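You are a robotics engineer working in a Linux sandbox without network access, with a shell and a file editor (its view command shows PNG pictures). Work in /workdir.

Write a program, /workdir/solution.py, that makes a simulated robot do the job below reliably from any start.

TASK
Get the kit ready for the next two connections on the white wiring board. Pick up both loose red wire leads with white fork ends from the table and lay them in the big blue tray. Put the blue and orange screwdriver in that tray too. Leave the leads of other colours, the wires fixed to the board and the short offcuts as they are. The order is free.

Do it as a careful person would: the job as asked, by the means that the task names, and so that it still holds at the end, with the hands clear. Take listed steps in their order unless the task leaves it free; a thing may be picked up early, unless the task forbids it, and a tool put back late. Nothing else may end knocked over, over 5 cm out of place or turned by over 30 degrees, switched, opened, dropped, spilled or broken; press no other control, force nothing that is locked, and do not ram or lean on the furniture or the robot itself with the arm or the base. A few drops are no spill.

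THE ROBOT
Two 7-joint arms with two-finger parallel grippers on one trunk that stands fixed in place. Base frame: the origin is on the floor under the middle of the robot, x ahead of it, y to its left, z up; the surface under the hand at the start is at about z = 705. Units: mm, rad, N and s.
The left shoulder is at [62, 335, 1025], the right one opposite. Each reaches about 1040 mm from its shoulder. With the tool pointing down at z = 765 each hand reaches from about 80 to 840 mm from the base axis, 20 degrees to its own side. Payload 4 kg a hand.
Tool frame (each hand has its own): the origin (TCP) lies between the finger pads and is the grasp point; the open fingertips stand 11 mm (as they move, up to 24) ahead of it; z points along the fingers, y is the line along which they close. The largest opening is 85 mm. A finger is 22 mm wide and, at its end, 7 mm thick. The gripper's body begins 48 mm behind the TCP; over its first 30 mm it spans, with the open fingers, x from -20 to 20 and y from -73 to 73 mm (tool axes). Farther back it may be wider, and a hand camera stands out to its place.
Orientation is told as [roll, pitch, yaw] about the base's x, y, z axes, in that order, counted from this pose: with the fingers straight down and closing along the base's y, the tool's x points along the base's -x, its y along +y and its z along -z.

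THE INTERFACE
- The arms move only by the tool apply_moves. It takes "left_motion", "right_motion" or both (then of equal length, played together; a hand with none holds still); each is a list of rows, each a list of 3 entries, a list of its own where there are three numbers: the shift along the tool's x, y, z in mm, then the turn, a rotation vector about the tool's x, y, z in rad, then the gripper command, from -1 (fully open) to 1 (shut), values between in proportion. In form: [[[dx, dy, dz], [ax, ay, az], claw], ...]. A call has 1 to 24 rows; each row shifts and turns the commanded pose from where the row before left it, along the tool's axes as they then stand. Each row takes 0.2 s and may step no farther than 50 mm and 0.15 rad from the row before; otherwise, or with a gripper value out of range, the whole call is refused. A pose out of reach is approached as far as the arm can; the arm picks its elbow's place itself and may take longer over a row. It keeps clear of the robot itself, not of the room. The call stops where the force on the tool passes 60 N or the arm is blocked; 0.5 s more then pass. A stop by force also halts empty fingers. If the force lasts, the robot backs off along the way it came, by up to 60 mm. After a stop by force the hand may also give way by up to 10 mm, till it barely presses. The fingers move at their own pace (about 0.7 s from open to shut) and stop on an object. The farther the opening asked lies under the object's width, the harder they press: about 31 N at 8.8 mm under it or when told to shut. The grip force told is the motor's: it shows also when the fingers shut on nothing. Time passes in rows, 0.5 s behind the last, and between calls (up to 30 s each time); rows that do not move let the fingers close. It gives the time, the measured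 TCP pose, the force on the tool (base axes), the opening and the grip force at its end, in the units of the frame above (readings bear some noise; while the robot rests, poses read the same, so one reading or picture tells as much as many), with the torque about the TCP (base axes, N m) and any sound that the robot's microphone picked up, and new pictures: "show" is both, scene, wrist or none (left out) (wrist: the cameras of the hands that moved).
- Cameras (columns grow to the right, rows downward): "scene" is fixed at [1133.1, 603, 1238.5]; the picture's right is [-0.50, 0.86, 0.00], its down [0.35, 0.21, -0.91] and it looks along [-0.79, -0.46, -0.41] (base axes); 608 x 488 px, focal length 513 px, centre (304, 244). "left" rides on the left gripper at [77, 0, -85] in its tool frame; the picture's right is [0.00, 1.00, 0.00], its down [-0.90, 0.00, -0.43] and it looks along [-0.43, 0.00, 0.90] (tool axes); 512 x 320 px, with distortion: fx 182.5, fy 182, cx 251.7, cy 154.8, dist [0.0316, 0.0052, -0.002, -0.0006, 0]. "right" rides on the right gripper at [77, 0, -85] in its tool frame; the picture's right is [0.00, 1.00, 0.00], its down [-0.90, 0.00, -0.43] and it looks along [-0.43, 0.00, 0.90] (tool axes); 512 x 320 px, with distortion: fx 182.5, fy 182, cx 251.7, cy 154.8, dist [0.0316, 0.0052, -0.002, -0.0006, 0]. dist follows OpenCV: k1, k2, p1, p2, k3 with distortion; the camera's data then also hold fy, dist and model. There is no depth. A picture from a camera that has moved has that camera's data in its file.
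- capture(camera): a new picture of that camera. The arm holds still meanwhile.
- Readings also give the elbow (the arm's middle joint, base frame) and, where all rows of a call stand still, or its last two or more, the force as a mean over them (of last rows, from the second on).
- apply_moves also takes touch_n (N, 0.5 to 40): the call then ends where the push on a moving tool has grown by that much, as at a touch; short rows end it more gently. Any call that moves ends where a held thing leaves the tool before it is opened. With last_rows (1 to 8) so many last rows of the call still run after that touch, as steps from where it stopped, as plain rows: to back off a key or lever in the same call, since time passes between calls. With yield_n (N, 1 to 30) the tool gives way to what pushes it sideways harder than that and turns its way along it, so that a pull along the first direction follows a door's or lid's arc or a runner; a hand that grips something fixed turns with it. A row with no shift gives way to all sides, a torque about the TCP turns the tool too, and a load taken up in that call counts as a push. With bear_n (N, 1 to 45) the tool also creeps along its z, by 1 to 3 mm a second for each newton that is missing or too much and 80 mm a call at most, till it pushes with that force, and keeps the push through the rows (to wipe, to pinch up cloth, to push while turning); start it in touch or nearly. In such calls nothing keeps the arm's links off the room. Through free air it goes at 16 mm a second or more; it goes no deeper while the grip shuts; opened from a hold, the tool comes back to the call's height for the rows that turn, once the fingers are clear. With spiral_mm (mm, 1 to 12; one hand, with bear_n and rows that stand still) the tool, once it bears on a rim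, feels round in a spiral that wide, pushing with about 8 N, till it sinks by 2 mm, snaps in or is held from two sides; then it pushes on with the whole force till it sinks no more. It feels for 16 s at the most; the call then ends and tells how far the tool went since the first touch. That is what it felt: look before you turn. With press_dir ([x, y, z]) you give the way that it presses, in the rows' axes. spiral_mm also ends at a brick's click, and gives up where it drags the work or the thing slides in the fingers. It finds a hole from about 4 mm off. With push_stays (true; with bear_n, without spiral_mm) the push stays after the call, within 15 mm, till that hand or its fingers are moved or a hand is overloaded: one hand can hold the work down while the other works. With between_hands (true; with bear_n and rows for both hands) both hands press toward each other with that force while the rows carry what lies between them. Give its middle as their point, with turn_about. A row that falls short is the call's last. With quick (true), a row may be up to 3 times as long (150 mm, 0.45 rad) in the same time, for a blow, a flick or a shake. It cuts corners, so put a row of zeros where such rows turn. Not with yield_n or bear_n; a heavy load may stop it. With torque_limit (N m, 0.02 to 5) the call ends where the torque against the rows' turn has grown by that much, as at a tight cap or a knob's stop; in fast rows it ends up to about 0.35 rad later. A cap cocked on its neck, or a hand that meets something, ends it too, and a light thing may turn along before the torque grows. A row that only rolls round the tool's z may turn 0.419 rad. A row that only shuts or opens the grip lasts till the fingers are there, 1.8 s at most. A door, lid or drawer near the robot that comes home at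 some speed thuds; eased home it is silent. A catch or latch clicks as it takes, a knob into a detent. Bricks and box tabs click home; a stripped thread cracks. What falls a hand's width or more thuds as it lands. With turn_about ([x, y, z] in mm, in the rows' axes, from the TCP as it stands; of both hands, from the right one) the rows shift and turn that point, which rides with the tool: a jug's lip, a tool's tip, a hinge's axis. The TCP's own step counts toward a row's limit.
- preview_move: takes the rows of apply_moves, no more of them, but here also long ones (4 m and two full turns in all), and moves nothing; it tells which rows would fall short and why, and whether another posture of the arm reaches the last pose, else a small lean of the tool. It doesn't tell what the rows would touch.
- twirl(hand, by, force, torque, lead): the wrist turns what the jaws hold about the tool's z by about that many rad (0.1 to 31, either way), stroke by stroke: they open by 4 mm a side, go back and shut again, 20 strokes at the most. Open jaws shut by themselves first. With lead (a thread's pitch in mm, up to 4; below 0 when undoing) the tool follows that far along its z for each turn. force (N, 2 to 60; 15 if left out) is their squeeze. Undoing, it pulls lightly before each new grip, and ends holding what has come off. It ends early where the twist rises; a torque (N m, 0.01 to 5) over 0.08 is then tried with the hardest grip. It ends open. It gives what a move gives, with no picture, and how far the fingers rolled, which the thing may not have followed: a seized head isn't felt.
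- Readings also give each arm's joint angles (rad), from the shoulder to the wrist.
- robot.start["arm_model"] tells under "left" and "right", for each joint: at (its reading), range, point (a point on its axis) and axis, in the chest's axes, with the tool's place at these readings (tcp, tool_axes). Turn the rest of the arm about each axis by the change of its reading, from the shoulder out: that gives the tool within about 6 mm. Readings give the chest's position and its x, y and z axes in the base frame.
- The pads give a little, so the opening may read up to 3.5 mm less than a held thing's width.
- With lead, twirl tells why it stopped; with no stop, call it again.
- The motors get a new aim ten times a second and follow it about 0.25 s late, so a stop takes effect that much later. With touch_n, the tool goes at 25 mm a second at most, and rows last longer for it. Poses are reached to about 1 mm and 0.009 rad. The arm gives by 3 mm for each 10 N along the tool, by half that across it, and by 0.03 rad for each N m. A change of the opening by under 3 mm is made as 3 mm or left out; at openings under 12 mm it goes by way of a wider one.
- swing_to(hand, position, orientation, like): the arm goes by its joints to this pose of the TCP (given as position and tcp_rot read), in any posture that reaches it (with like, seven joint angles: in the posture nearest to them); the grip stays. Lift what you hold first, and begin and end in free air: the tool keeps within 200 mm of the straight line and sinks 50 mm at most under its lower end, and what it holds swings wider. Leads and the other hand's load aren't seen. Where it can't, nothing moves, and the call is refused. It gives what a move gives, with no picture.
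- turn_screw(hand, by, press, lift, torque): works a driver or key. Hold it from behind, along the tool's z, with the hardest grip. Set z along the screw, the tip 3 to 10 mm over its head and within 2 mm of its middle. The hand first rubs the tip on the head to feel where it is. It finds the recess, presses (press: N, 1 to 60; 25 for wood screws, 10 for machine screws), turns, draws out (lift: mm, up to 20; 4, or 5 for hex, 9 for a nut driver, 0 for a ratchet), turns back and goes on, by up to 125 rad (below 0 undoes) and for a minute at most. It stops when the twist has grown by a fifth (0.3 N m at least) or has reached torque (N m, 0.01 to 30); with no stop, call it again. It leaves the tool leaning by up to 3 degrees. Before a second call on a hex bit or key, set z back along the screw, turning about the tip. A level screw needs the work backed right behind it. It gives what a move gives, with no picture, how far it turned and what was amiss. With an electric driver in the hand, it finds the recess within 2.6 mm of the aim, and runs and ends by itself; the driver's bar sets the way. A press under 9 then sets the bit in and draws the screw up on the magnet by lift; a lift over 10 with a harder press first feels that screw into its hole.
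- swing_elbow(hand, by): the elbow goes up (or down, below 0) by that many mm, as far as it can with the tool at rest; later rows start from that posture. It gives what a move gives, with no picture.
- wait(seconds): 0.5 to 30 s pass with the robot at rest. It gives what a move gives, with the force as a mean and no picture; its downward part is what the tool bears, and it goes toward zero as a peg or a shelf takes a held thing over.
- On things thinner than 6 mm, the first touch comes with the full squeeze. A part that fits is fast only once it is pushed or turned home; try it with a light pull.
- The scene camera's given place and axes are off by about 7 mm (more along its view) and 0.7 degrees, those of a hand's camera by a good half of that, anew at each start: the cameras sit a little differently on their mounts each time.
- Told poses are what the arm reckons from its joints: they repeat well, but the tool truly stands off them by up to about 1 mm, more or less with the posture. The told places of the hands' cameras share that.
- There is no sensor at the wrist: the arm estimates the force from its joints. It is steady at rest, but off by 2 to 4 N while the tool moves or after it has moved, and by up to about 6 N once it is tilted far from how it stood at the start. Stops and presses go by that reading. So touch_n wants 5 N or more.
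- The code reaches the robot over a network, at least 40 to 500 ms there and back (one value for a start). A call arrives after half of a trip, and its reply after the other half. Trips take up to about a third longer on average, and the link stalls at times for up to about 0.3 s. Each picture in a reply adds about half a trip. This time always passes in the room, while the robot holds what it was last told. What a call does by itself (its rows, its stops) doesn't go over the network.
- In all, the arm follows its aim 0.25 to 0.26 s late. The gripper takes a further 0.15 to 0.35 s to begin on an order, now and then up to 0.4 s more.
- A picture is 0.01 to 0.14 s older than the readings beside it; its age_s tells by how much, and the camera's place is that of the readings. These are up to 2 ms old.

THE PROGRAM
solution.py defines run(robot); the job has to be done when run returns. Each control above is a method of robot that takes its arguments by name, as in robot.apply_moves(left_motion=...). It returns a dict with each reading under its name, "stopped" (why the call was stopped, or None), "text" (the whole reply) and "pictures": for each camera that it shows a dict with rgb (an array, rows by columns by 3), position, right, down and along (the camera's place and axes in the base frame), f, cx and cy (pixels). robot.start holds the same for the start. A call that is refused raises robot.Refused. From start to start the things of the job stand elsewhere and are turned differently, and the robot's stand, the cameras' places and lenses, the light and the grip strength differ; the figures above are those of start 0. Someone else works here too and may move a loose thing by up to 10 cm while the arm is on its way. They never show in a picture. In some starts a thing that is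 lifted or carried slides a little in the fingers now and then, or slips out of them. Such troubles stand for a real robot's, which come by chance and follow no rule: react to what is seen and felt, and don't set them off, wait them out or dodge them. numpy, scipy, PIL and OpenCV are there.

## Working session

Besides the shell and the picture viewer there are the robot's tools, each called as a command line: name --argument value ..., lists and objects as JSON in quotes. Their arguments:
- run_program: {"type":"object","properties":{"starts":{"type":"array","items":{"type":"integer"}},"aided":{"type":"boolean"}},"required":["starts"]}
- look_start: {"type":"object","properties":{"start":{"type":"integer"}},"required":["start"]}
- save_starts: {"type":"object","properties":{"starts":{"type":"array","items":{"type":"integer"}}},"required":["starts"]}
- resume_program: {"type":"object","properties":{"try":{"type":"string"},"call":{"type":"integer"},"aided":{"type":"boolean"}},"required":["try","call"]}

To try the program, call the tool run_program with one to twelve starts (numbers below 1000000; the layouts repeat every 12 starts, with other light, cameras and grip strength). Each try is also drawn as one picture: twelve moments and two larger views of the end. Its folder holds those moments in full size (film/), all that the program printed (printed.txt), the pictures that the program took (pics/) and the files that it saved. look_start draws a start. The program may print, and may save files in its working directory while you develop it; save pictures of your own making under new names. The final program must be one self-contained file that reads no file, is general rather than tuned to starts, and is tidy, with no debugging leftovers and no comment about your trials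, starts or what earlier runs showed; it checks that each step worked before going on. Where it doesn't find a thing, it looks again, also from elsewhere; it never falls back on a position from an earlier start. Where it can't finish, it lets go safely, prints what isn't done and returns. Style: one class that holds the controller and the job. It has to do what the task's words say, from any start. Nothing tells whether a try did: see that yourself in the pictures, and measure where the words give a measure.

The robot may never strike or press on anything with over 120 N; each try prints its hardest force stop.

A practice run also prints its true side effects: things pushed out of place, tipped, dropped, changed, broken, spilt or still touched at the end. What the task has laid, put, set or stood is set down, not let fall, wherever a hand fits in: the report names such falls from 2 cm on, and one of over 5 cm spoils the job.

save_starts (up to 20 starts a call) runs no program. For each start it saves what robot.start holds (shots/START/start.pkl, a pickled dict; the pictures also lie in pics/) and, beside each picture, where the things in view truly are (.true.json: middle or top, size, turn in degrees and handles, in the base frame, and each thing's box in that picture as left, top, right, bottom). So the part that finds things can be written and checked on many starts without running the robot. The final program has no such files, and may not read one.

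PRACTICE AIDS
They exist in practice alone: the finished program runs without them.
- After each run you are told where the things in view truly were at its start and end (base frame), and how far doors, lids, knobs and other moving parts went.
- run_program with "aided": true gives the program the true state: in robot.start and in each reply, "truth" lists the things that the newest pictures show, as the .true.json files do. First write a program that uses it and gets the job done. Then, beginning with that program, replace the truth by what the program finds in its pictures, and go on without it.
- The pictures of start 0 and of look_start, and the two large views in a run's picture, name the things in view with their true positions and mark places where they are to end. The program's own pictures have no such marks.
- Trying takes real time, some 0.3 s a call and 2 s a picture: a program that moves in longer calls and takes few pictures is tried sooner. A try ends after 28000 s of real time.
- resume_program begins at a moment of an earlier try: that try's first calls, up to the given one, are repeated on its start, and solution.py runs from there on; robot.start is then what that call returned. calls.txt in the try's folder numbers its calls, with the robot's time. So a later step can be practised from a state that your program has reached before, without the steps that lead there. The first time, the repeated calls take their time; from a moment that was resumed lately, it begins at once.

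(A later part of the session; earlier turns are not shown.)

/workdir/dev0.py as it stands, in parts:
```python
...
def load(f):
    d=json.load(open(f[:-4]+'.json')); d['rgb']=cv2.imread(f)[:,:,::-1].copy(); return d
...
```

run_program --starts '[3,9,11,2]' --aided true

```text
start 3: the program ran to its end; ended at 44 s after 33 calls; force stops 0; side effects: none; picture: runs/004_start3/film.png
truly, at the start (base frame, mm): fork lead middle [689.0, 243.0, 709.0], turned 93.0 degrees; lead tray middle [495.0, 0.0, 720.0], turned -86.0 degrees; fork lead middle [355.0, 194.0, 708.0], turned -25.0 degrees; cross-head screwdriver middle [490.0, -312.0, 719.0], turned -50.0 degrees; red wire length middle [369.0, 251.0, 710.0], turned to 0.0 degrees (shut 0.0, open 110.0); red wire length middle [380.0, 221.0, 708.0], turned to -0.0 degrees (shut 0.0, open 110.0); right brass pad middle [601.0, 416.0, 749.0], slid to 0.0 (shut 0.0, open 0.0); left brass pad middle [601.0, 460.0, 749.0], slid to 0.0 (shut 0.0, open 0.0); red wire length middle [323.0, 189.0, 707.0], turned to 0.0 degrees (shut 0.0, open 110.0); test button middle [641.0, 457.0, 752.0], slid to -0.0 (shut 0.0, open 3.0); red wire length middle [679.0, 215.0, 709.0], turned to -0.0 degrees (shut 0.0, open 110.0); tester relay base middle [635.0, 502.0, 760.0], slid to 0.0 (shut 0.0, open 0.0); blue wire length middle [693.0, 234.0, 707.0], turned to 0.2 degrees (shut 0.0, open 110.0); plug-in relay middle [735.0, -83.0, 767.0], turned 90.0 degrees; long clear terminal cover middle [717.0, -206.0, 750.0], turned 90.0 degrees; red wire length middle [715.0, 243.0, 710.0], turned to -0.0 degrees (shut 0.0, open 110.0)
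truly, at the end (base frame, mm): fork lead middle [689.0, 243.0, 709.0], turned 93.0 degrees; lead tray middle [495.0, 0.0, 720.0], turned -86.0 degrees; fork lead middle [355.0, 194.0, 708.0], turned -25.0 degrees; cross-head screwdriver middle [490.0, -312.0, 719.0], turned -50.0 degrees; red wire length middle [323.0, 189.0, 707.0], turned to 0.0 degrees (shut 0.0, open 110.0); red wire length middle [380.0, 221.0, 708.0], turned to -0.0 degrees (shut 0.0, open 110.0); red wire length middle [369.0, 251.0, 710.0], turned to 0.0 degrees (shut 0.0, open 110.0); red wire length middle [679.0, 215.0, 709.0], turned to -0.0 degrees (shut 0.0, open 110.0); blue wire length middle [693.0, 234.0, 707.0], turned to 0.2 degrees (shut 0.0, open 110.0); black wire length middle [704.0, 172.0, 707.0], turned to 0.0 degrees (shut 0.0, open 110.0); red wire length middle [715.0, 243.0, 710.0], turned to -0.0 degrees (shut 0.0, open 110.0); blue wire length middle [718.0, 210.0, 707.0], turned to 0.2 degrees (shut 0.0, open 110.0); black wire length middle [731.0, 149.0, 709.0], turned to 0.0 degrees (shut 0.0, open 110.0); black wire length middle [732.0, 155.0, 707.0], turned to 0.0 degrees (shut 0.0, open 110.0); red wire length middle [737.0, 216.0, 710.0], turned to -0.8 degrees (shut 0.0, open 110.0); yellow wire length middle [738.0, 251.0, 707.0], turned to 0.0 degrees (shut 0.0, open 110.0)
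truly, parts that move: red wire length turns from 0 (shut) to 110 (open) degrees: 0 at the start, 0 to 0 on the way, 0 at the end; red wire length turns from 0 (shut) to 110 (open) degrees: -0 at the start, -0 to -0 on the way, -0 at the end; right brass pad slides from 0 (shut) to 0 (open) mm: 0 at the start, 0 to 0 on the way, 0 at the end; left brass pad slides from 0 (shut) to 0 (open) mm: 0 at the start, 0 to 0 on the way, 0 at the end; red wire length turns from 0 (shut) to 110 (open) degrees: 0 at the start, 0 to 0 on the way, 0 at the end; test button slides from 0 (shut) to 3 (open) mm: -0 at the start, -0 to -0 on the way, -0 at the end; red wire length turns from 0 (shut) to 110 (open) degrees: -0 at the start, -0 to -0 on the way, -0 at the end; tester relay base slides from 0 (shut) to 0 (open) mm: 0 at the start, 0 to 0 on the way, 0 at the end

start 9: the program ran to its end; ended at 61 s after 34 calls; force stops 0; side effects: none; picture: runs/004_start9/film.png
truly, at the start (base frame, mm): fork lead middle [581.0, 127.0, 709.0], turned -5.0 degrees; lead tray middle [426.0, 70.0, 720.0], turned 104.0 degrees; fork lead middle [414.0, 519.0, 708.0], turned -160.0 degrees; cross-head screwdriver middle [398.0, -198.0, 719.0], turned -69.0 degrees; red wire length middle [548.0, 83.0, 711.0], turned to 0.0 degrees (shut 0.0, open 110.0); red wire length middle [578.0, 101.0, 710.0], turned to 0.0 degrees (shut 0.0, open 110.0); red wire length middle [555.0, 140.0, 709.0], turned to 0.1 degrees (shut 0.0, open 110.0); right brass pad middle [651.0, 366.0, 749.0], slid to 0.0 (shut 0.0, open 0.0); left brass pad middle [651.0, 410.0, 749.0], slid to 0.0 (shut 0.0, open 0.0); tester relay base middle [685.0, 452.0, 760.0], slid to 0.0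 (shut 0.0, open 0.0); test button middle [691.0, 407.0, 752.0], slid to -0.0 (shut 0.0, open 3.0); tester dial middle [651.0, 504.0, 757.0], turned to 0.0 degrees (shut 0.0, open 80.0); red wire length middle [445.0, 468.0, 710.0], turned to 0.0 degrees (shut 0.0, open 110.0); board wire middle [783.0, -81.0, 770.0], turned 90.0 degrees; short clear terminal cover middle [771.0, -78.0, 750.0], turned 90.0 degrees; nine volt battery middle [721.0, 502.0, 773.0], turned 90.0 degrees
truly, at the end (base frame, mm): lead tray middle [426.0, 70.0, 720.0], turned 104.0 degrees; fork lead middle [414.0, 519.0, 708.0], turned -160.0 degrees; cross-head screwdriver middle [398.0, -198.0, 719.0], turned -69.0 degrees; red wire length middle [433.0, 545.0, 707.0], turned to 0.0 degrees (shut 0.0, open 110.0); red wire length middle [416.0, 482.0, 708.0], turned to -0.0 degrees (shut 0.0, open 110.0); red wire length middle [445.0, 468.0, 710.0], turned to 0.0 degrees (shut 0.0, open 110.0); left brass pad middle [651.0, 410.0, 749.0], slid to 0.0 (shut 0.0, open 0.0); tester relay base middle [685.0, 452.0, 760.0], slid to 0.0 (shut 0.0, open 0.0); right brass pad middle [651.0, 366.0, 749.0], slid to 0.0 (shut 0.0, open 0.0); relay tester middle [685.0, 440.0, 726.0], turned 90.0 degrees; test button middle [691.0, 407.0, 752.0], slid to -0.0 (shut 0.0, open 3.0); spares tray middle [685.0, 650.0, 717.0], turned 90.0 degrees; red wire length middle [555.0, 140.0, 709.0], turned to 0.1 degrees (shut 0.0, open 110.0)
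truly, parts that move: red wire length turns from 0 (shut) to 110 (open) degrees: 0 at the start, 0 to 0 on the way, 0 at the end; red wire length turns from 0 (shut) to 110 (open) degrees: 0 at the start, 0 to 0 on the way, 0 at the end; red wire length turns from 0 (shut) to 110 (open) degrees: 0.1 at the start, 0.1 to 0.1 on the way, 0.1 at the end; right brass pad slides from 0 (shut) to 0 (open) mm: 0 at the start, 0 to 0 on the way, 0 at the end; left brass pad slides from 0 (shut) to 0 (open) mm: 0 at the start, 0 to 0 on the way, 0 at the end; tester relay base slides from 0 (shut) to 0 (open) mm: 0 at the start, 0 to 0 on the way, 0 at the end; test button slides from 0 (shut) to 3 (open) mm: -0 at the start, -0 to -0 on the way, -0 at the end; tester dial turns from 0 (shut) to 80 (open) degrees: 0 at the start, 0 to 0 on the way, 0 at the end

start 11: the program ran to its end; ended at 60 s after 33 calls; force stops 0; side effects: none; picture: runs/004_start11/film.png
truly, at the start (base frame, mm): fork lead middle [750.0, 94.0, 709.0], turned -123.0 degrees; lead tray middle [529.0, -77.0, 720.0], turned 155.0 degrees; fork lead middle [318.0, 214.0, 710.0], turned -49.0 degrees; cross-head screwdriver middle [375.0, -382.0, 719.0], turned 105.0 degrees; plug-in relay middle [785.0, -371.0, 767.0], turned 90.0 degrees; plug-in relay middle [785.0, -418.0, 767.0], turned 90.0 degrees; long clear terminal cover middle [767.0, -305.0, 750.0], turned 90.0 degrees; right brass pad middle [651.0, 316.0, 749.0], slid to 0.0 (shut 0.0, open 0.0); third rear relay base middle [785.0, -371.0, 739.0], slid to -0.0 (shut 0.0, open 0.0); second rear relay base middle [785.0, -394.0, 739.0], slid to -0.0 (shut 0.0, open 0.0); first rear relay base middle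 [785.0, -418.0, 739.0], slid to -0.0 (shut 0.0, open 0.0); board wire middle [809.0, -315.0, 757.0], turned 90.0 degrees; board wire middle [806.0, -259.0, 766.0], turned 90.0 degrees; board wire middle [817.0, -308.0, 760.0], turned 90.0 degrees; left brass pad middle [651.0, 360.0, 749.0], slid to 0.0 (shut 0.0, open 0.0); red wire length middle [352.0, 229.0, 709.0], turned to -0.0 degrees (shut 0.0, open 110.0)
truly, at the end (base frame, mm): fork lead middle [750.0, 94.0, 709.0], turned -123.0 degrees; lead tray middle [529.0, -77.0, 720.0], turned 155.0 degrees; fork lead middle [318.0, 214.0, 710.0], turned -49.0 degrees; cross-head screwdriver middle [375.0, -382.0, 719.0], turned 105.0 degrees; red wire length middle [286.0, 222.0, 707.0], turned to 0.0 degrees (shut 0.0, open 110.0); red wire length middle [352.0, 229.0, 709.0], turned to -0.0 degrees (shut 0.0, open 110.0); red wire length middle [354.0, 261.0, 708.0], turned to 0.0 degrees (shut 0.0, open 110.0); right brass pad middle [651.0, 316.0, 749.0], slid to 0.0 (shut 0.0, open 0.0); left brass pad middle [651.0, 360.0, 749.0], slid to 0.0 (shut 0.0, open 0.0); test button middle [691.0, 357.0, 752.0], slid to -0.0 (shut 0.0, open 3.0); tester dial middle [651.0, 454.0, 757.0], turned to 0.0 degrees (shut 0.0, open 80.0); tester relay base middle [685.0, 402.0, 760.0], slid to 0.0 (shut 0.0, open 0.0); relay tester middle [685.0, 390.0, 726.0], turned 90.0 degrees; red wire length middle [727.0, 143.0, 711.0], turned to -0.0 degrees (shut 0.0, open 110.0)
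truly, parts that move: right brass pad slides from 0 (shut) to 0 (open) mm: 0 at the start, 0 to 0 on the way, 0 at the end; third rear relay base slides from 0 (shut) to 0 (open) mm: -0 at the start, -0 to -0 on the way, -0 at the end; second rear relay base slides from 0 (shut) to 0 (open) mm: -0 at the start, -0 to -0 on the way, -0 at the end; first rear relay base slides from 0 (shut) to 0 (open) mm: -0 at the start, -0 to -0 on the way, -0 at the end; left brass pad slides from 0 (shut) to 0 (open) mm: 0 at the start, 0 to 0 on the way, 0 at the end; red wire length turns from 0 (shut) to 110 (open) degrees: -0 at the start, -0 to -0 on the way, 0 at the end; blue wire length turns from 0 (shut) to 110 (open) degrees: 0 at the start, 0 to 0.3 on the way, 0.3 at the end; fourth rear relay base slides from 0 (shut) to 0 (open) mm: -0 at the start, -0 to -0 on the way, -0 at the end
short left [750.  94. 850.] [-4.  2.  0.]
short left [750.  94. 780.] [-5.  3. -0.]
short left [750.  94. 870.] [-6.  3. -1.]
short left [318. 214. 850.] [-8. -7. -3.]
short left [318. 214. 780.] [-8. -8. -3.]
short left [318. 214. 870.] [-7. -7. -2.]

start 2: the program ran to its end; ended at 45 s after 33 calls; force stops 0; side effects: none; picture: runs/004_start2/film.png
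truly, at the start (base frame, mm): fork lead middle [568.0, 54.0, 709.0], turned 70.0 degrees; lead tray middle [413.0, -258.0, 720.0], turned 176.0 degrees; fork lead middle [477.0, 400.0, 708.0], turned 143.0 degrees; cross-head screwdriver middle [438.0, -422.0, 719.0], turned -180.0 degrees; red wire length middle [548.0, 33.0, 709.0], turned to 0.1 degrees (shut 0.0, open 110.0); red wire length middle [592.0, 45.0, 710.0], turned to 0.0 degrees (shut 0.0, open 110.0); red wire length middle [452.0, 347.0, 710.0], turned to 0.0 degrees (shut 0.0, open 110.0); plug-in relay middle [735.0, -271.0, 767.0], turned 90.0 degrees; plug-in relay middle [735.0, -318.0, 767.0], turned 90.0 degrees; right brass pad middle [601.0, 416.0, 749.0], slid to 0.0 (shut 0.0, open 0.0); blue wire length middle [693.0, 235.0, 707.0], turned to 0.0 degrees (shut 0.0, open 110.0); long clear terminal cover middle [717.0, -205.0, 750.0], turned 90.0 degrees; red wire length middle [602.0, 12.0, 711.0], turned to 0.0 degrees (shut 0.0, open 110.0); black wire length middle [704.0, 172.0, 707.0], turned to 0.0 degrees (shut 0.0, open 110.0); red wire length middle [447.0, 379.0, 708.0], turned to -0.0 degrees (shut 0.0, open 110.0); red wire length middle [510.0, 399.0, 707.0], turned to 0.0 degrees (shut 0.0, open 110.0)
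truly, at the end (base frame, mm): fork lead middle [568.0, 54.0, 709.0], turned 70.0 degrees; lead tray middle [413.0, -258.0, 720.0], turned 176.0 degrees; fork lead middle [477.0, 400.0, 708.0], turned 143.0 degrees; cross-head screwdriver middle [438.0, -422.0, 719.0], turned -180.0 degrees; red wire length middle [510.0, 399.0, 707.0], turned to 0.0 degrees (shut 0.0, open 110.0); red wire length middle [447.0, 379.0, 708.0], turned to -0.0 degrees (shut 0.0, open 110.0); red wire length middle [452.0, 347.0, 710.0], turned to 0.0 degrees (shut 0.0, open 110.0); right brass pad middle [601.0, 416.0, 749.0], slid to 0.0 (shut 0.0, open 0.0); left brass pad middle [601.0, 460.0, 749.0], slid to 0.0 (shut 0.0, open 0.0); relay tester middle [635.0, 490.0, 726.0], turned 90.0 degrees; blue wire length middle [693.0, 235.0, 707.0], turned to 0.0 degrees (shut 0.0, open 110.0); yellow wire length middle [737.0, 251.0, 707.0], turned to 0.0 degrees (shut 0.0, open 110.0); black wire length middle [704.0, 172.0, 707.0], turned to 0.0 degrees (shut 0.0, open 110.0); black wire length middle [731.0, 149.0, 709.0], turned to 0.0 degrees (shut 0.0, open 110.0); mending plate middle [778.0, 206.0, 706.0], turned 42.0 degrees; black wire length middle [774.0, 184.0, 711.0], turned to -0.0 degrees (shut 0.0, open 110.0)
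truly, parts that move: red wire length turns from 0 (shut) to 110 (open) degrees: 0.1 at the start, 0.1 to 0.1 on the way, 0.1 at the end; red wire length turns from 0 (shut) to 110 (open) degrees: 0 at the start, 0 to 0 on the way, 0 at the end; red wire length turns from 0 (shut) to 110 (open) degrees: 0 at the start, 0 to 0 on the way, 0 at the end; right brass pad slides from 0 (shut) to 0 (open) mm: 0 at the start, 0 to 0 on the way, 0 at the end; blue wire length turns from 0 (shut) to 110 (open) degrees: 0 at the start, 0 to 0 on the way, 0 at the end; red wire length turns from 0 (shut) to 110 (open) degrees: 0 at the start, 0 to 0 on the way, 0 at the end; black wire length turns from 0 (shut) to 110 (open) degrees: 0 at the start, 0 to 0 on the way, 0 at the end; red wire length turns from 0 (shut) to 110 (open) degrees: -0 at the start, -0 to -0 on the way, -0 at the end
```

```bash
cd /workdir; grep left runs/004_start11/log.txt | cut -c1-150; python3 -c "
import pickle,cv2,numpy as np
log,tr=pickle.load(open('runs/004_start11/log.pkl','rb'))
ims=[l[2]['rgb'] for l in log]
log,tr=pickle.load(open('runs/004_start3/log.pkl','rb'))
ims+=[l[2]['rgb'] for l in log[-4:-2]]
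m=np.vstack([np.hstack(ims[i:i+4]) for i in range(0,16,4)])[:,:,::-1]
cv2.imwrite('v/m.png',cv2.resize(m,None,fx=.85,fy=.85,interpolation=cv2.INTER_AREA))
"
```

```text
left None 3.9 [ 400.  520. 1000.] 2.07 err [-0.2 -0.4 -0.8] [-0.006  0.     0.001] [-0.7  0.3 -0.3  1.7  0.1  1.2  1.5] 1431.9 None
left survey 32.0 [470. 280. 930.] 1.41 err [ 0.3 -0.6 -0.9] [0.    0.003 0.001] [-0.2  0.4 -0.5  1.8  0.2  1.   1.4] 1408.8 None
left survey 35.6 [ 400.  250. 1000.] 2.7 err [ 0.  -0.3 -1.1] [0. 0. 0.] [-0.   0.2 -0.3  1.8  0.1  1.1  0.2] 1440.0 None
left survey 38.1 [560. 230. 970.] 2.93 err [ 0.  -0.9 -1. ] [0.    0.002 0.001] [ 0.   0.4 -0.2  1.7  0.1  0.8 -0.1] 1414.1 None
left survey 42.2 [480. 280. 890.] 4.61 err [ 0.3 -0.2 -0.9] [-0.002 -0.002  0.004] [ 0.2  0.5  0.2  1.8 -0.1  0.9 -1.5] 1403.2 None
left lead 46.5 [750.  94. 850.] 2.93 err [-4.3  2.2  0.2] [ 0.001 -0.007  0.025] [ 0.3  1.4 -0.1  0.   0.1  1.7 -0.1] 1109.1 None
left lead 49.0 [750.  94. 780.] 2.93 err [-4.7  2.6 -0.1] [-0.001 -0.005  0.025] [ 0.3  1.3 -0.1  0.3  0.1  1.5 -0.2] 1119.0 None
left None 51.9 [750.  94. 870.] 2.93 err [-6.3  3.  -0.8] [-0.004 -0.01   0.025] [ 0.3  1.3 -0.1  0.   0.1  1.8 -0.1] 1118.1 None
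left lead 55.8 [318. 214. 850.] 3.49 err [-8.4 -7.2 -2.8] [-0.    -0.005  0.025] [ 0.4  0.3 -0.   2.3  0.   0.5 -0.9] 1428.0 None
left lead 58.3 [318. 214. 780.] 3.49 err [-7.8 -7.5 -3. ] [ 0.001 -0.004  0.023] [ 0.4  0.5 -0.   2.4  0.   0.2 -0.9] 1392.0 None
left None 60.2 [318. 214. 870.] 3.49 err [-7.4 -7.  -2.3] [-0.    -0.004  0.023] [ 0.4  0.2 -0.   2.3  0.   0.6 -0.8] 1433.7 None
```

View /workdir/v/m.png

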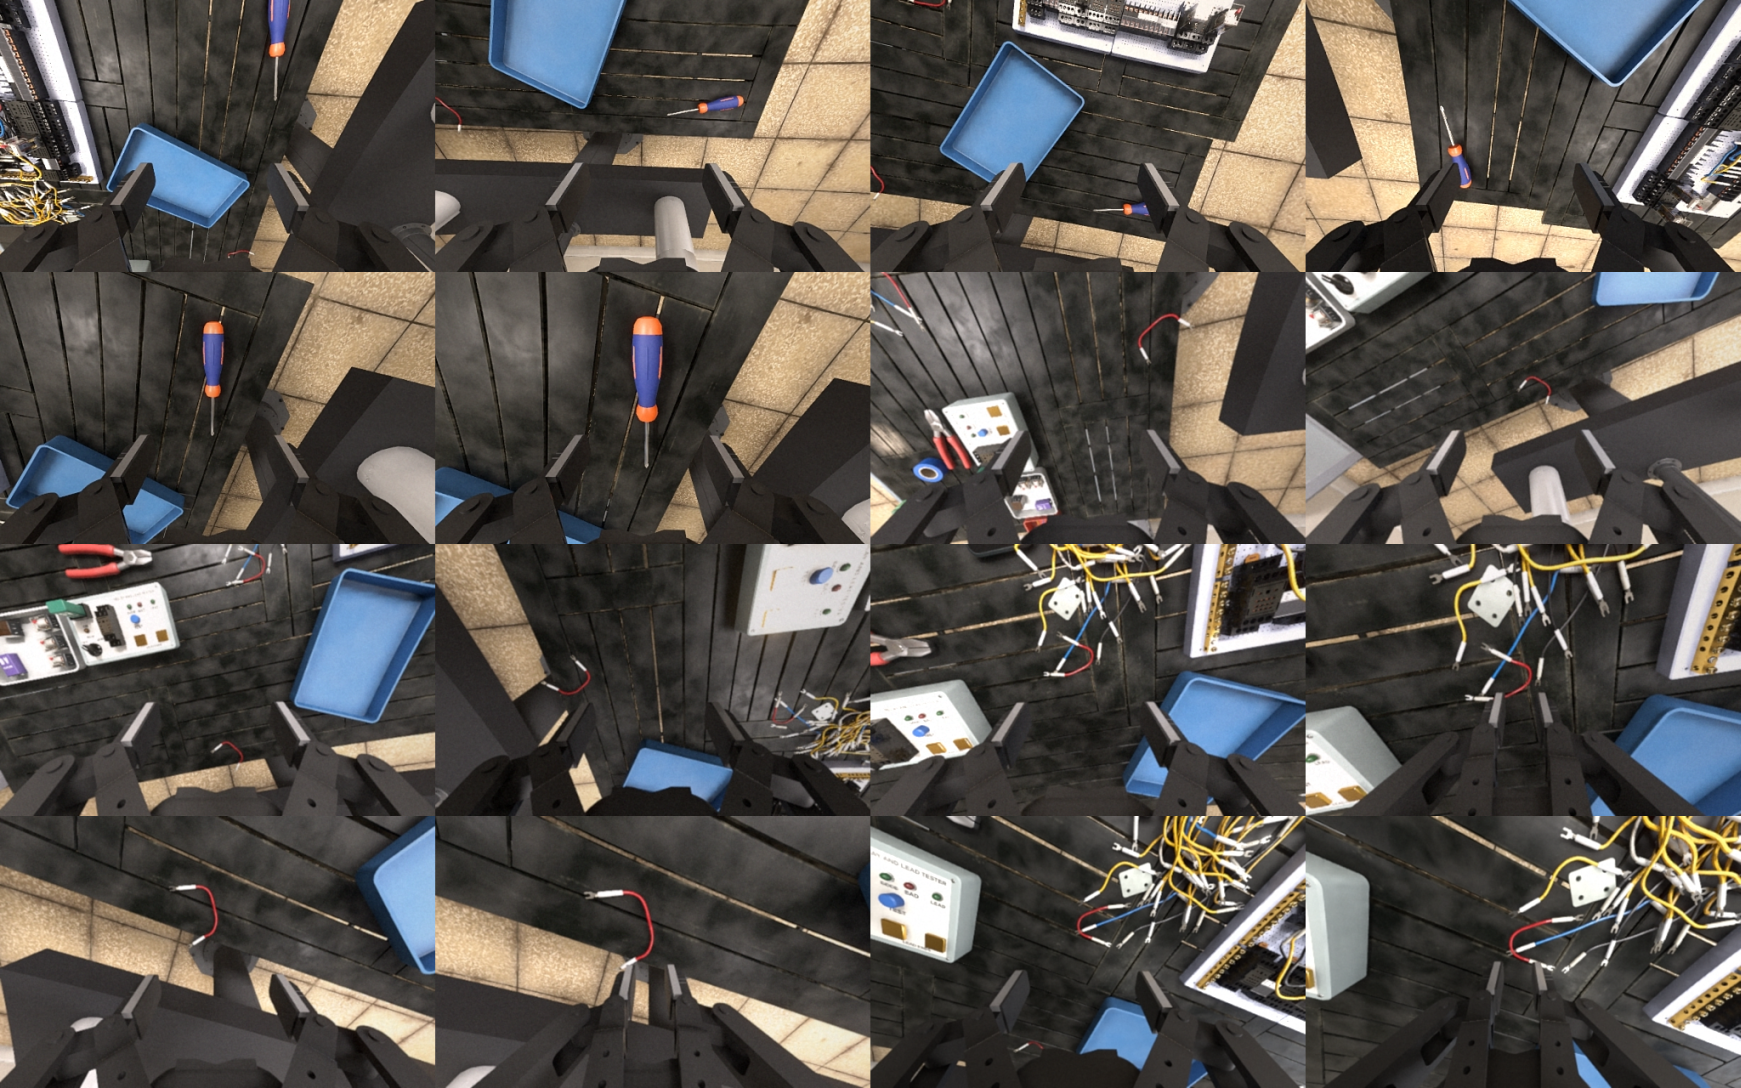

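```bash
cd /workdir; mkdir -p src; cat > src/a_head.py <<'EOF'
"""Lay the two loose red fork leads and the screwdriver in the blue tray.

Each hand first looks over its half of the table and calibrates its camera on
the grain of the table top. Things are found in top views made from the hand
pictures. Each is looked at again just before it is gripped, carried low, set
down by touch on a free place in the tray and then checked there.

Units are mm, rad and N, in the base frame unless told otherwise.
"""
from itertools import combinations, product
from types import SimpleNamespace

import cv2
import numpy as np
from scipy import ndimage, sparse
from scipy.optimize import least_squares
from scipy.sparse.csgraph import dijkstra
from scipy.spatial import cKDTree
from scipy.spatial.transform import Rotation

# The robot.
SIDE = {"left": 1, "right": -1}
DOWN = np.diag([-1.0, 1.0, -1.0])   # tool axes with the fingers straight down
FULL_OPENING = 85.0
FINGER_WIDTH = 22.0
FINGER_THICKNESS = 7.0
WRIST_TO_TCP = 310.0
EASY_REACH = 700.0                  # shoulder to wrist, with the elbow still bent
NOMINAL_TABLE = 705.0

# The things.
TRAY_SIZE = np.array([280.0, 190.0])
TRAY_HEIGHT = 30.0
TRAY_FLOOR = 2.0
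WIRE_HEIGHT = 3.0                   # of a lying lead's centre line
HANDLE_RADIUS = 14.5
DRIVER_LENGTH = 175.0
WORK_AREA = ((200.0, -700.0), (950.0, 850.0))


# ---------------------------------------------------------------- geometry

def unit(angle):
    return np.array([np.cos(angle), np.sin(angle)])


def heading(vector):
    return float(np.arctan2(vector[1], vector[0]))


def turn(angle):
    """Matrix whose columns are the plane's axes turned by this angle."""
    return np.column_stack([unit(angle), unit(angle + np.pi / 2)])


def at_height(xy, z):
    xy = np.asarray(xy, float)[..., :2]
    return np.concatenate([xy, np.full(xy.shape[:-1] + (1,), float(z))], axis=-1)


def nearest_angle(angle, wanted, period):
    """The angle, changed by whole periods to lie nearest to the wanted one."""
    return wanted + (angle - wanted + period / 2) % period - period / 2


def tool_axes(yaw, lean):
    """Axes of a tool that points down, is turned by yaw and then leant."""
    return (Rotation.from_rotvec(lean) * Rotation.from_euler("z", yaw)).as_matrix() @ DOWN


def tip_reach(opening):
    """How far the fingertips stand ahead of the TCP; they swing on an arc."""
    return float(np.sqrt(57.0 ** 2 - (opening / 2 - 6.0) ** 2) - 33.0)


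EOF
cat > src/b_cam.py <<'EOF'
# ----------------------------------------------------------------- cameras

def make_view(picture, mount=None):
    """A picture with its camera, corrected by a shift and a turn on its mount."""
    mount = np.zeros(6) if mount is None else mount
    axes = np.column_stack([picture["right"], picture["down"], picture["along"]])
    return SimpleNamespace(
        rgb=picture["rgb"],
        origin=np.asarray(picture["position"], float) + axes @ mount[:3],
        axes=axes @ Rotation.from_rotvec(mount[3:]).as_matrix(),
        focal=np.array([picture["f"], picture.get("fy", picture["f"])]),
        centre=np.array([picture["cx"], picture["cy"]]),
        dist=np.asarray(picture.get("dist", np.zeros(5)), float),
        free=np.ones(picture["rgb"].shape[:2], np.uint8))


def hand_view(shot, mount):
    """The view of a hand's camera, with the gripper masked out of it."""
    view = make_view(shot.picture, mount)
    half, tip = shot.opening / 2, tip_reach(shot.opening)
    pad = list(product((-13, 13), (half - 2, half + 10), (tip - 42, tip + 2)))
    links = (list(product((-17, 17), (half - 2, half + 34), (tip - 39,)))
             + list(product((-22, 22), (0, 80), (-62,))))
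    for corners, side in product((pad, links), (1, -1)):
        points = shot.position + (np.array(corners) * [1, side, 1]) @ shot.axes.T
        outline = cv2.convexHull(project(view, points).round().astype(np.int32))
        cv2.fillConvexPoly(view.free, outline, 0)
    view.free[int(0.85 * len(view.free)):] = 0
    return view


def project(view, points):
    """Pixels at which these points show."""
    local = (points - view.origin) @ view.axes
    depth = np.maximum(local[..., 2], 1e-3)
    x, y = (np.clip(local[..., i] / depth, -4, 4) for i in (0, 1))
    k1, k2, p1, p2, k3 = view.dist
    r2 = x * x + y * y
    gain = 1 + r2 * (k1 + r2 * (k2 + r2 * k3))
    u = x * gain + 2 * p1 * x * y + p2 * (r2 + 2 * x * x)
    v = y * gain + 2 * p2 * x * y + p1 * (r2 + 2 * y * y)
    return np.stack([u, v], axis=-1) * view.focal + view.centre


def on_plane(view, pixels, z):
    """Where the rays through these pixels meet the level z."""
    scaled = (np.asarray(pixels, float).reshape(-1, 1, 2) - view.centre) / view.focal
    rays = at_height(cv2.undistortPoints(scaled, np.eye(3), view.dist)[:, 0], 1) @ view.axes.T
    scale = (z - view.origin[2]) / np.minimum(rays[:, 2], -1e-3)
    return view.origin[:2] + rays[:, :2] * scale[:, None]


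def top_view(view, area, z, step):
    """The picture laid on the level z: rows run along x, columns along y."""
    low, high = np.asarray(area, float)
    xy = np.stack(np.meshgrid(np.arange(low[0], high[0], step),
                              np.arange(low[1], high[1], step), indexing="ij"), axis=-1)
    pixels = project(view, at_height(xy, z)).astype(np.float32)
    steep = np.linalg.norm(xy - view.origin[:2], axis=-1) < 4 * (view.origin[2] - z)
    return SimpleNamespace(
        rgb=cv2.remap(view.rgb, pixels, None, cv2.INTER_CUBIC, borderMode=cv2.BORDER_REPLICATE),
        seen=steep & (cv2.remap(view.free, pixels, None, cv2.INTER_NEAREST) > 0),
        xy=xy, corner=low, step=step)


def around(xy, radius):
    return np.asarray(xy)[:2] - radius, np.asarray(xy)[:2] + radius


def sample(top, image, xy, outside=0.0):
    """Values of an image that has the grid of this top view, at these places."""
    index = np.moveaxis((np.asarray(xy) - top.corner) / top.step, -1, 0)
    return ndimage.map_coordinates(np.asarray(image, np.float32), index, order=1, cval=outside)


def grain(view, area, z):
    """Top view with the table's mottling, rid of its seams and its sheen."""
    top = top_view(view, area, z, 1.5)
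    grey = cv2.medianBlur(top.rgb.max(axis=2), 7)
    bare = top.seen & (grey < 2.5 * np.percentile(grey[top.seen], 30))
    top.bare = ndimage.binary_erosion(bare, iterations=3)
    level, weight = np.log(grey.astype(np.float32) + 8), top.bare.astype(np.float32)
    fine, coarse = (cv2.GaussianBlur(level * weight, (0, 0), sigma)
                    / (cv2.GaussianBlur(weight, (0, 0), sigma) + 1e-4) for sigma in (1.2, 9))
    top.grain = np.clip(fine - coarse, -0.25, 0.25) * weight
    return top


def match_grain(first, second, search, half=18):
    """Pairs of places at which two top views show the same patch of table."""
    pairs, edge = [], half + search
    for row, col in product(*(range(edge, size - edge, half) for size in first.bare.shape)):
        patch = np.s_[row - half:row + half + 1, col - half:col + half + 1]
        if min(first.bare[patch].mean(), second.bare[patch].mean()) < 0.93:
            continue
        score = cv2.matchTemplate(
            second.grain[row - edge:row + edge + 1, col - edge:col + edge + 1],
            first.grain[patch], cv2.TM_CCOEFF_NORMED)
        i, j = np.unravel_index(score.argmax(), score.shape)
        if score[i, j] < 0.7 or min(i, j) == 0 or max(i, j) == 2 * search:
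            continue
        fine = [(after - before) / (2 * (2 * peak - before - after) + 1e-9)
                for before, peak, after in (score[i - 1:i + 2, j], score[i, j - 1:j + 2])]
        place = first.xy[row, col]
        pairs.append((place, place + (np.array([i, j]) - search + fine) * first.step))
    return np.array(pairs)


def calibrate(shots):
    """The camera mount and table height that make these pictures of the table agree.

    Returns them with the number of patches that bear them out.
    """
    expected = np.r_[np.zeros(6), NOMINAL_TABLE]
    spread = np.array([4, 4, 4, 0.008, 0.008, 0.008, 5])
    area = around(np.mean([shot.position for shot in shots], axis=0), 380)
    state, support = expected, 0

    def gaps(state, matches):
        views = [make_view(shot.picture, state[:6]) for shot in shots]
        return np.concatenate([on_plane(views[i], a, state[6]) - on_plane(views[j], b, state[6])
                               for i, j, a, b in matches])

    def misfit(state, matches):
        return np.r_[gaps(state, matches).ravel(), 2 * (state - expected) / spread]

    for search, tolerance in ((22, 3.0), (5, 1.0)):
        views = [hand_view(shot, state[:6]) for shot in shots]
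        tops = [grain(view, area, state[6]) for view in views]
        matches = []
        for i, j in combinations(range(len(shots)), 2):
            pairs = match_grain(tops[i], tops[j], search)
            if len(pairs):
                pairs = at_height(pairs, state[6])
                matches.append((i, j, project(views[i], pairs[:, 0]), project(views[j], pairs[:, 1])))
        if not matches:
            break
        for loss in ("soft_l1", "cauchy"):
            state = least_squares(misfit, state, args=(matches,), loss=loss,
                                  f_scale=tolerance, x_scale=spread).x
        support = int((np.linalg.norm(gaps(state, matches), axis=1) < 2).sum())
    return state[:6], float(state[6]), support


EOF
cat > dev.py <<'EOF'
import glob,pickle,time
exec(''.join(open(f).read() for f in sorted(glob.glob('/workdir/src/[a-c]_*.py'))))
def old(run):
    log,tr=pickle.load(open(f'/workdir/runs/{run}/log.pkl','rb'))
    return [SimpleNamespace(hand=h,tag=tag,picture=p,position=np.array(st[h+'_position']),axes=Rotation.from_euler('xyz',st[h+'_tcp_rot']).as_matrix()@DOWN,opening=st[h+'_gripper_width']) for h,tag,p,st in log],tr
def sheet(ims,cols,sc=1.0,out='/workdir/v/m.png'):
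    H=max(i.shape[0] for i in ims);W=max(i.shape[1] for i in ims)
    ims=[np.pad(i,((0,H-i.shape[0]),(0,W-i.shape[1]),(0,0))) for i in ims]
    while len(ims)%cols: ims.append(ims[0]*0)
    m=np.vstack([np.hstack(ims[i:i+cols]) for i in range(0,len(ims),cols)])[:,:,::-1]
    cv2.imwrite(out,cv2.resize(m,None,fx=sc,fy=sc,interpolation=cv2.INTER_AREA if sc<1 else cv2.INTER_CUBIC))
EOF
cat > t1.py <<'EOF'
from dev import *
ims=[];cal={}
for s in (2,3,9,11):
    shots,tr=old(f'004_start{s}')
    for h in SIDE:
        t=time.time()
        m,z,n=calibrate([x for x in shots if x.hand==h and x.tag=='survey'])
        print(s,h,m[:3].round(1),np.degrees(m[3:]).round(2),round(z,1),n,round(time.time()-t,1))
        m2,z2,n=calibrate([x for x in shots if x.hand==h])
        print('   all',m2[:3].round(1),np.degrees(m2[3:]).round(2),round(z2,1),n)
        cal[s,h]=(m,z)
        sh=[x for x in shots if x.hand==h][-1]
        v=hand_view(sh,m); im=(255*(v.rgb/255.)**.5).astype(np.uint8)
        im[cv2.morphologyEx(v.free,cv2.MORPH_GRADIENT,np.ones((2,2)))>0]=(0,255,0)
        for sd in (1,-1):
            for x in (11,-11):
                u=project(v,sh.position+sh.axes@np.array([x,sd*sh.opening/2,tip_reach(sh.opening)]))
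                cv2.circle(im,tuple(u.round().astype(int)),1,(255,0,0),-1)
        ims.append(im[140:,40:470])
pickle.dump(cal,open('v/cal.pkl','wb'))
sheet(ims,4)
EOF
python3 t1.py
```

```text
2 left [ 1.1 10.6  4.3] [-0.05  0.29 -0.02] 706.1 447 0.8
   all [ 2.  10.1  4.4] [-0.12  0.14  0.  ] 706.1 984
2 right [ 2.2 -0.   3.2] [0.24 0.07 0.29] 705.2 57 0.5
   all [3.  0.7 1.7] [0.11 0.01 0.21] 709.5 82
3 left [ 3.3  2.1 -1.3] [-0.28 -0.16 -0.37] 703.6 424 0.7
   all [ 3.2  1.7 -0.8] [-0.29 -0.13 -0.38] 703.0 780
3 right [-1.1  2.5 10.7] [-0.17  0.18  0.4 ] 704.3 271 0.6
   all [-1.3  2.4 10.9] [-0.18  0.22  0.38] 704.3 479
9 left [ 0.3 -2.7  3. ] [-0.65 -0.09  0.1 ] 702.7 335 0.6
   all [ 0.2 -1.9  1.7] [-0.67 -0.09  0.12] 705.3 570
9 right [ 0.5  6.  -1.6] [-0.18 -0.43 -0.14] 702.2 273 0.6
   all [ 0.2  7.1 -2.8] [-0.14 -0.35 -0.17] 705.0 372
11 left [ 0.7  1.4 -0.2] [-0.07 -0.01  0.33] 705.5 431 0.6
   all [0.4 0.5 0.2] [-0.15  0.05  0.24] 704.7 637
11 right [ 1.9 -0.5  2.3] [ 0.18 -0.07 -0.34] 704.6 317 0.6
   all [ 1.5 -0.1  1.3] [ 0.13 -0.03 -0.3 ] 706.3 443
```

View /workdir/v/m.png

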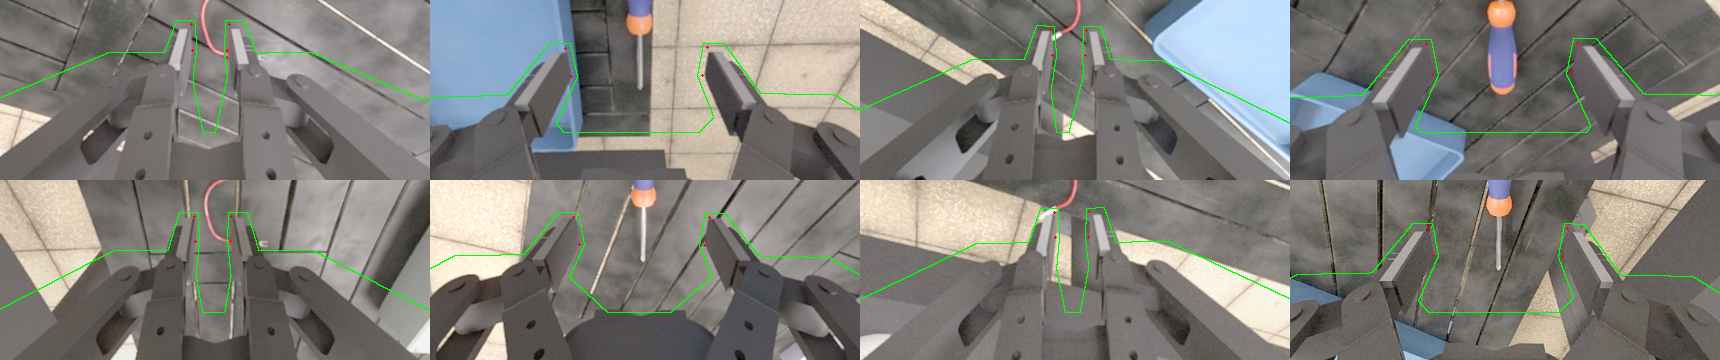

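```bash
cd /workdir; cat > src/c_find.py <<'EOF'
# ---------------------------------------------------------- finding things

def channels(rgb):
    return cv2.split(cv2.GaussianBlur(rgb.astype(np.float32), (0, 0), 0.7))


def tray_blue(rgb):
    r, g, b = channels(rgb)
    return (b - r > 0.2 * b + 6) & (g - r > 0.24 * (b - r)) & (g - r < 0.85 * (b - r))


def handle_blue(rgb):
    r, g, b = channels(rgb)
    return (b - g > 0.2 * b + 5) & (b - r > 0.15 * b) & (g - r < 0.24 * (b - r))


def handle_orange(rgb):
    r, g, b = channels(rgb)
    return (r - g > 0.27 * r + 8) & (g - b > 0.12 * (r - b))


def redness(rgb):
    """How red each pixel is; orange, yellow, beige and blue give nothing."""
    r, g, b = channels(rgb)
    return np.maximum(r - g - 2.5 * np.maximum(g - b - 0.05 * r, 0), 0)


def blobs(mask, least):
    """The connected parts of a mask that have so many pixels, largest first."""
    count, labels, stats, _ = cv2.connectedComponentsWithStats(mask.astype(np.uint8))
    sizes = stats[:, cv2.CC_STAT_AREA]
    for label in sorted(range(1, count), key=lambda label: -sizes[label]):
        if sizes[label] >= least:
            yield labels == label


def disc(radius):
    size = 2 * int(round(radius)) + 1
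    return cv2.getStructuringElement(cv2.MORPH_ELLIPSE, (size, size))


def grow(mask, radius):
    return cv2.dilate(mask.astype(np.uint8), disc(radius)) > 0


def tray_depth(tray, xy, corner=12.0):
    """How far inside the outline of the tray (x, y, yaw) these places lie."""
    over = np.abs((np.asarray(xy)[..., :2] - tray[:2]) @ turn(tray[2])) - TRAY_SIZE / 2 + corner
    return corner - np.linalg.norm(np.maximum(over, 0), axis=-1) - np.minimum(over.max(axis=-1), 0)


def find_tray(views, table):
    """The tray's (x, y, yaw), or None unless these views fix all three."""
    step, votes, outlines = 6.0, 0, []
    for view in views:
        blue = next(blobs(tray_blue(view.rgb) & (view.free > 0), 1200), None)
        if blue is None:
            continue
        hull = np.zeros_like(view.free)
        cv2.fillConvexPoly(hull, cv2.convexHull(cv2.findNonZero(blue.astype(np.uint8))), 255)
        top = top_view(SimpleNamespace(**{**vars(view), "rgb": hull}), WORK_AREA,
                       table + TRAY_HEIGHT, step)
        votes = votes + np.where(top.rgb > 127, 1.0, -1.0) * top.seen
        edge = grow(blue, 1) & (hull > 0) & grow(hull == 0, 1)
        edge &= ndimage.binary_erosion(view.free, iterations=4)
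        pixels = np.argwhere(edge)[::2, ::-1]
        if len(pixels):
            outlines.append(np.stack([on_plane(view, pixels, table + height)
                                      for height in np.linspace(0, TRAY_HEIGHT, 4)]))
    if not outlines:
        return None
    outline = np.concatenate(outlines, axis=1)
    offsets = np.moveaxis(np.mgrid[-30:31, -30:31], 0, -1) * step
    guesses = []
    for yaw in np.radians(np.arange(0, 180, 4)):
        shape = (tray_depth(np.array([0, 0, yaw]), offsets) > 0).astype(float)
        score = cv2.filter2D(votes, -1, shape, borderType=cv2.BORDER_CONSTANT)
        guesses.append((score.max(), *top.xy.reshape(-1, 2)[score.argmax()], yaw))
    scale = np.array([1, 1, 0.01])
    fit = least_squares(lambda tray: tray_depth(tray, outline).max(axis=0), max(guesses)[1:],
                        loss="cauchy", f_scale=3.0, x_scale=scale)
    fitting = np.abs(fit.fun) < 5
    local = (outline[-1, fitting] - fit.x[:2]) @ turn(fit.x[2])
    sides = sum(np.sum((sign * local[:, axis] > TRAY_SIZE[axis] / 2 - 6)
                       & (np.abs(local[:, 1 - axis]) < TRAY_SIZE[1 - axis] / 2 - 15)) >= 8
                for axis, sign in product((0, 1), (1, -1)))
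    return fit.x if sides >= 3 and fitting.mean() > 0.7 else None


def find_driver(view, area, floor):
    """The screwdriver as a row of points from its butt to its tip, or None."""
    top = top_view(view, area, floor + HANDLE_RADIUS - 1, 1.0)
    orange = cv2.morphologyEx((handle_orange(top.rgb) & top.seen).astype(np.uint8),
                              cv2.MORPH_OPEN, disc(1)) > 0
    blue = cv2.morphologyEx((handle_blue(top.rgb) & top.seen).astype(np.uint8),
                            cv2.MORPH_OPEN, disc(2))
    for sleeve in blobs(cv2.morphologyEx(blue, cv2.MORPH_CLOSE, disc(4)), 500):
        joined = cv2.morphologyEx((sleeve | orange & grow(sleeve, 24)).astype(np.uint8),
                                  cv2.MORPH_CLOSE, disc(4))
        handle = next(blobs(cv2.morphologyEx(joined, cv2.MORPH_OPEN, disc(4)), 1200), None)
        if handle is None:
            continue
        middle = top.xy[handle].mean(axis=0)
        axis = np.linalg.svd(top.xy[handle] - middle, full_matrices=False)[2][0]
        along, across = ((top.xy[handle] - middle) @ turn(heading(axis))).T
        length, half_way = np.ptp(along), (along.max() + along.min()) / 2
        ends = [np.sum(orange[handle] & (sign * (along - half_way) > length / 4)) for sign in (1, -1)]
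        if not (80 < length < 130 and 18 < np.ptp(across) < 55 and min(ends) > 60):
            continue
        # The handle has its waist toward the shaft.
        bulk = [np.sum(np.abs(sign * (along - half_way) - 0.25 * length) < 0.1 * length)
                for sign in (1, -1)]
        forward = axis if bulk[0] < bulk[1] else -axis
        centre = middle + half_way * axis
        line = centre + np.outer(np.arange(0, DRIVER_LENGTH + 1, 5) - length / 2, forward)
        return SimpleNamespace(kind="screwdriver", centre=centre, forward=forward, outline=line,
                               whole=bool(top.seen[grow(handle, 4)].all()), dbg=(length, np.ptp(across), bulk, ends))
    return None


def resample(curve, step=1.0):
    """The curve with its points evenly spaced."""
    run = np.r_[0, np.cumsum(np.linalg.norm(np.diff(curve, axis=0), axis=1))]
    marks = np.linspace(0, run[-1], max(2, int(round(run[-1] / step)) + 1))
    return np.column_stack([np.interp(marks, run, column) for column in curve.T])


def centre_line(top, mask, strength):
    """The longest way through a thin blob, along its ridge, in steps of 1 mm."""
    xy, weight = top.xy[mask], strength[mask] + 1.0
    tree = cKDTree(xy)
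    a, b = tree.query_pairs(1.5 * top.step, output_type="ndarray").T
    length = np.linalg.norm(xy[a] - xy[b], axis=1)
    graph = sparse.csr_matrix((length, (a, b)), shape=(len(xy),) * 2)
    start = dijkstra(graph, directed=False, indices=0).argmax()
    stage = (dijkstra(graph, directed=False, indices=start) / 2.5).astype(int)
    line = np.column_stack([np.bincount(stage, weight * column) for column in xy.T])
    line /= np.bincount(stage, weight)[:, None]
    return resample(ndimage.gaussian_filter1d(line, 0.8, axis=0, mode="nearest"))


def fork_end(top, white, wire):
    """The white sleeve and fork beyond the last point of a wire, and how plain it is."""
    course = heading(wire[-1] - wire[-8])
    bends = np.linspace(-0.9, 0.9, 25)
    rays = wire[-1] + np.arange(3, 17)[:, None, None] * unit(course + bends).T
    scores = sample(top, white, rays).mean(axis=0)
    best = np.argmax(scores * (1 - 0.25 * bends ** 2))
    return wire[-1] + np.outer(np.arange(1, 32), unit(course + bends[best])), scores[best]


def find_leads(view, area, floor, step):
    """Thin red wires with a white end, as if they lay on this floor."""
    top = top_view(view, area, floor + WIRE_HEIGHT, step)
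    red = redness(top.rgb) * top.seen
    broad = cv2.morphologyEx(red, cv2.MORPH_OPEN, disc(5 / step))
    thin = np.where(grow(broad > 45, 5 / step), 0, red - broad)
    mask = (thin > 10) & (thin > 0.4 * cv2.dilate(thin, disc(4 / step)))
    mask = cv2.morphologyEx(mask.astype(np.uint8), cv2.MORPH_CLOSE, disc(2 / step))
    pale = top.rgb.min(axis=2)
    white = cv2.morphologyEx(pale, cv2.MORPH_TOPHAT, disc(8 / step))
    cluttered = (top.rgb.max(axis=2) > 170) & ~tray_blue(top.rgb)
    leads = []
    for blob in blobs(grow(mask, 2 / step), 200 / step ** 2):
        wire = centre_line(top, blob, thin * mask)
        width = mask[blob].sum() * step ** 2 / len(wire)
        if not (30 < len(wire) < 220 and width < 7.5 and np.percentile(thin[blob], 90) > 16):
            continue
        (head, head_white), (tail, tail_white) = (fork_end(top, white, wire[::way]) for way in (-1, 1))
        ends = int(head_white > 45) + int(tail_white > 45)
        clutter = cluttered[grow(blob, 16 / step) & ~grow(blob, 3 / step)].mean()
        if ends:
            leads.append(SimpleNamespace(
                kind="lead", wire=wire, centre=wire.mean(axis=0),
                outline=np.vstack([head[::-1], wire, tail]),
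                whole=ends == 2 and 60 < len(wire) < 135,
                score=min(len(wire), 80) / 80 * ends / 2 * (1 - clutter), dbg=(len(wire), round(width,1), int(head_white), int(tail_white), round(clutter,2))))
    return sorted(leads, key=lambda lead: -lead.score)


EOF
cat > t2.py <<'EOF'
from dev import *
cal=pickle.load(open('v/cal.pkl','rb'))
f=lambda a:np.round(np.array(a,float)).astype(int).tolist()
for s in (2,3,9,11):
    shots,tr=old(f'004_start{s}')
    T=tr['lead tray',(280.,190.,30.)];D=tr['cross-head screwdriver',(175.,29.,29.)]
    L=[t['centre'][:2] for k,t in tr.items() if k[0]=='fork lead']
    print('==',s); t0=time.time()
    for sh in shots:
        m,z=cal[s,sh.hand]; v=hand_view(sh,m); o=sh.hand[0]+sh.tag[0]
        t=find_tray([v],z)
        if t is not None: o+=f' T{f([*(t[:2]-T["centre"][:2]),(np.degrees(t[2])-T["yaw"]+90)%180-90])}'
        d=find_driver(v,WORK_AREA,z)
        if d: o+=f' D{f([*(d.outline.mean(0)-D["centre"][:2]),(np.degrees(heading(d.forward))-D["yaw"]+180)%360-180])}{int(d.whole)}{f(d.dbg[:2])}{f(d.dbg[2])}'
        for l in find_leads(v,WORK_AREA,z,1.0):
            e=min(np.linalg.norm(l.centre-c) for c in L)
            o+=f' {"L" if e<25 else "X"+str(f(l.centre))}{f(l.dbg[:4])}{l.score:.1f}'
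        print(o.replace(', ',','))
    print(time.time()-t0)
EOF
python3 t2.py
```

```text
== 2
rs D[73,-3,178]1[105,34][535,555] X[748,-210][101,4,48,38]0.5
rs D[3,0,-1]1[105,31][543,521]
rs L[84,6,178,167]1.0 X[727,-202][108,4,27,45]0.5 X[796,-137][31,4,59,57]0.2
rs L[77,7,170,167]0.9 X[749,-185][115,5,33,56]0.5 X[820,-109][53,6,88,21]0.3 X[430,-420][43,4,60,4]0.2
rd D[2,0,0]1[106,27][519,517]
rd D[2,0,0]1[108,26][501,467]
ls L[93,7,192,187]1.0
ls L[93,7,191,179]1.0
ls L[92,6,204,191]1.0 X[710,20][120,2,47,54]0.3 X[443,374][38,6,6,183]0.2
ls L[95,5,193,190]1.0 L[95,7,138,182]1.0
ll L[90,5,196,206]1.0 X[450,380][59,6,10,189]0.4
ll L[92,5,185,117]1.0
ll L[95,5,195,172]1.0 L[80,5,71,177]0.9
ll L[90,5,194,38]0.5
6.3356242179870605
== 3
rs D[-1,0,1]1[106,31][516,526] X[438,-254][56,3,36,61]0.3
rs D[-1,1,1]1[106,31][525,526]
rs D[-48,53,-178]1[107,34][579,571] X[727,-204][106,4,49,39]0.4 L[69,6,4,207]0.4
rs D[-3,4,0]1[108,31][516,540] X[748,-185][115,5,30,77]0.5 X[820,-109][54,5,76,36]0.3
rd D[-5,6,0]1[109,30][529,534]
rd D[-8,9,0]1[112,29][507,541] X[492,-313][53,5,129,7]0.3
ls L[96,6,203,216]1.0 L[91,6,154,121]0.8
ls L[94,6,196,203]1.0
ls L[95,7,205,212]1.0 L[87,6,144,172]0.8
ls L[95,6,161,142]0.9 X[374,212][76,6,195,8]0.5
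ll L[90,5,228,208]0.9
ll L[90,5,216,112]0.9
ll T[-3,-1,-1] L[96,5,212,203]1.0
ll L[95,5,213,147]1.0
6.8802337646484375
== 9
rs
rs D[-3,6,0]1[105,32][538,529] X[394,-194][50,3,5,58]0.3
rs L[89,6,211,201]1.0
rs D[-6,10,-2]0[106,30][501,400]
rd D[-1,3,-2]1[105,30][519,467] X[400,-202][47,3,4,77]0.2
rd D[0,2,-1]1[107,28][523,466] X[399,-205][46,3,5,69]0.2
ls T[-2,-2,-2] X[575,96][47,5,10,92]0.3
ls D[-26,76,177]1[100,36][454,596] L[96,6,172,157]1.0
ls D[-2,3,0]1[104,45][823,694] L[90,7,168,164]1.0
ls L[92,7,53,144]1.0 L[35,5,22,157]0.2
ll T[-2,5,1] L[90,6,210,206]1.0
ll L[92,5,157,184]1.0
ll L[95,6,151,168]1.0
ll L[90,5,18,179]0.5
6.371847152709961
== 11
rs T[3,-1,-1] X[371,-379][86,3,25,148]0.4
rs T[-5,2,-1] D[3,-6,-2]1[108,33][525,533] L[83,7,5,159]0.5
rs L[64,5,133,107]0.7 L[80,6,5,110]0.4
rs X[397,-455][58,4,48,45]0.6 X[373,-385][58,5,51,32]0.3 X[927,-449][36,4,2,83]0.1
rd D[1,-1,0]1[107,29][471,534] X[398,-459][65,3,32,78]0.4 X[373,-378][54,3,15,47]0.3
rd D[1,-1,0]1[108,29][479,541]
ls L[116,5,195,32]0.5 L[47,5,134,20]0.3
ls L[95,7,182,161]1.0
ls T[1,-5,-1] L[87,6,135,145]0.9 L[107,6,172,47]0.8
ls L[97,6,187,192]1.0 L[83,6,114,105]0.9
ll T[0,-3,0] L[90,6,207,221]0.9
ll L[70,5,205,75]0.8
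ll L[94,6,209,201]1.0
ll L[95,5,208,181]1.0
6.760389804840088
```

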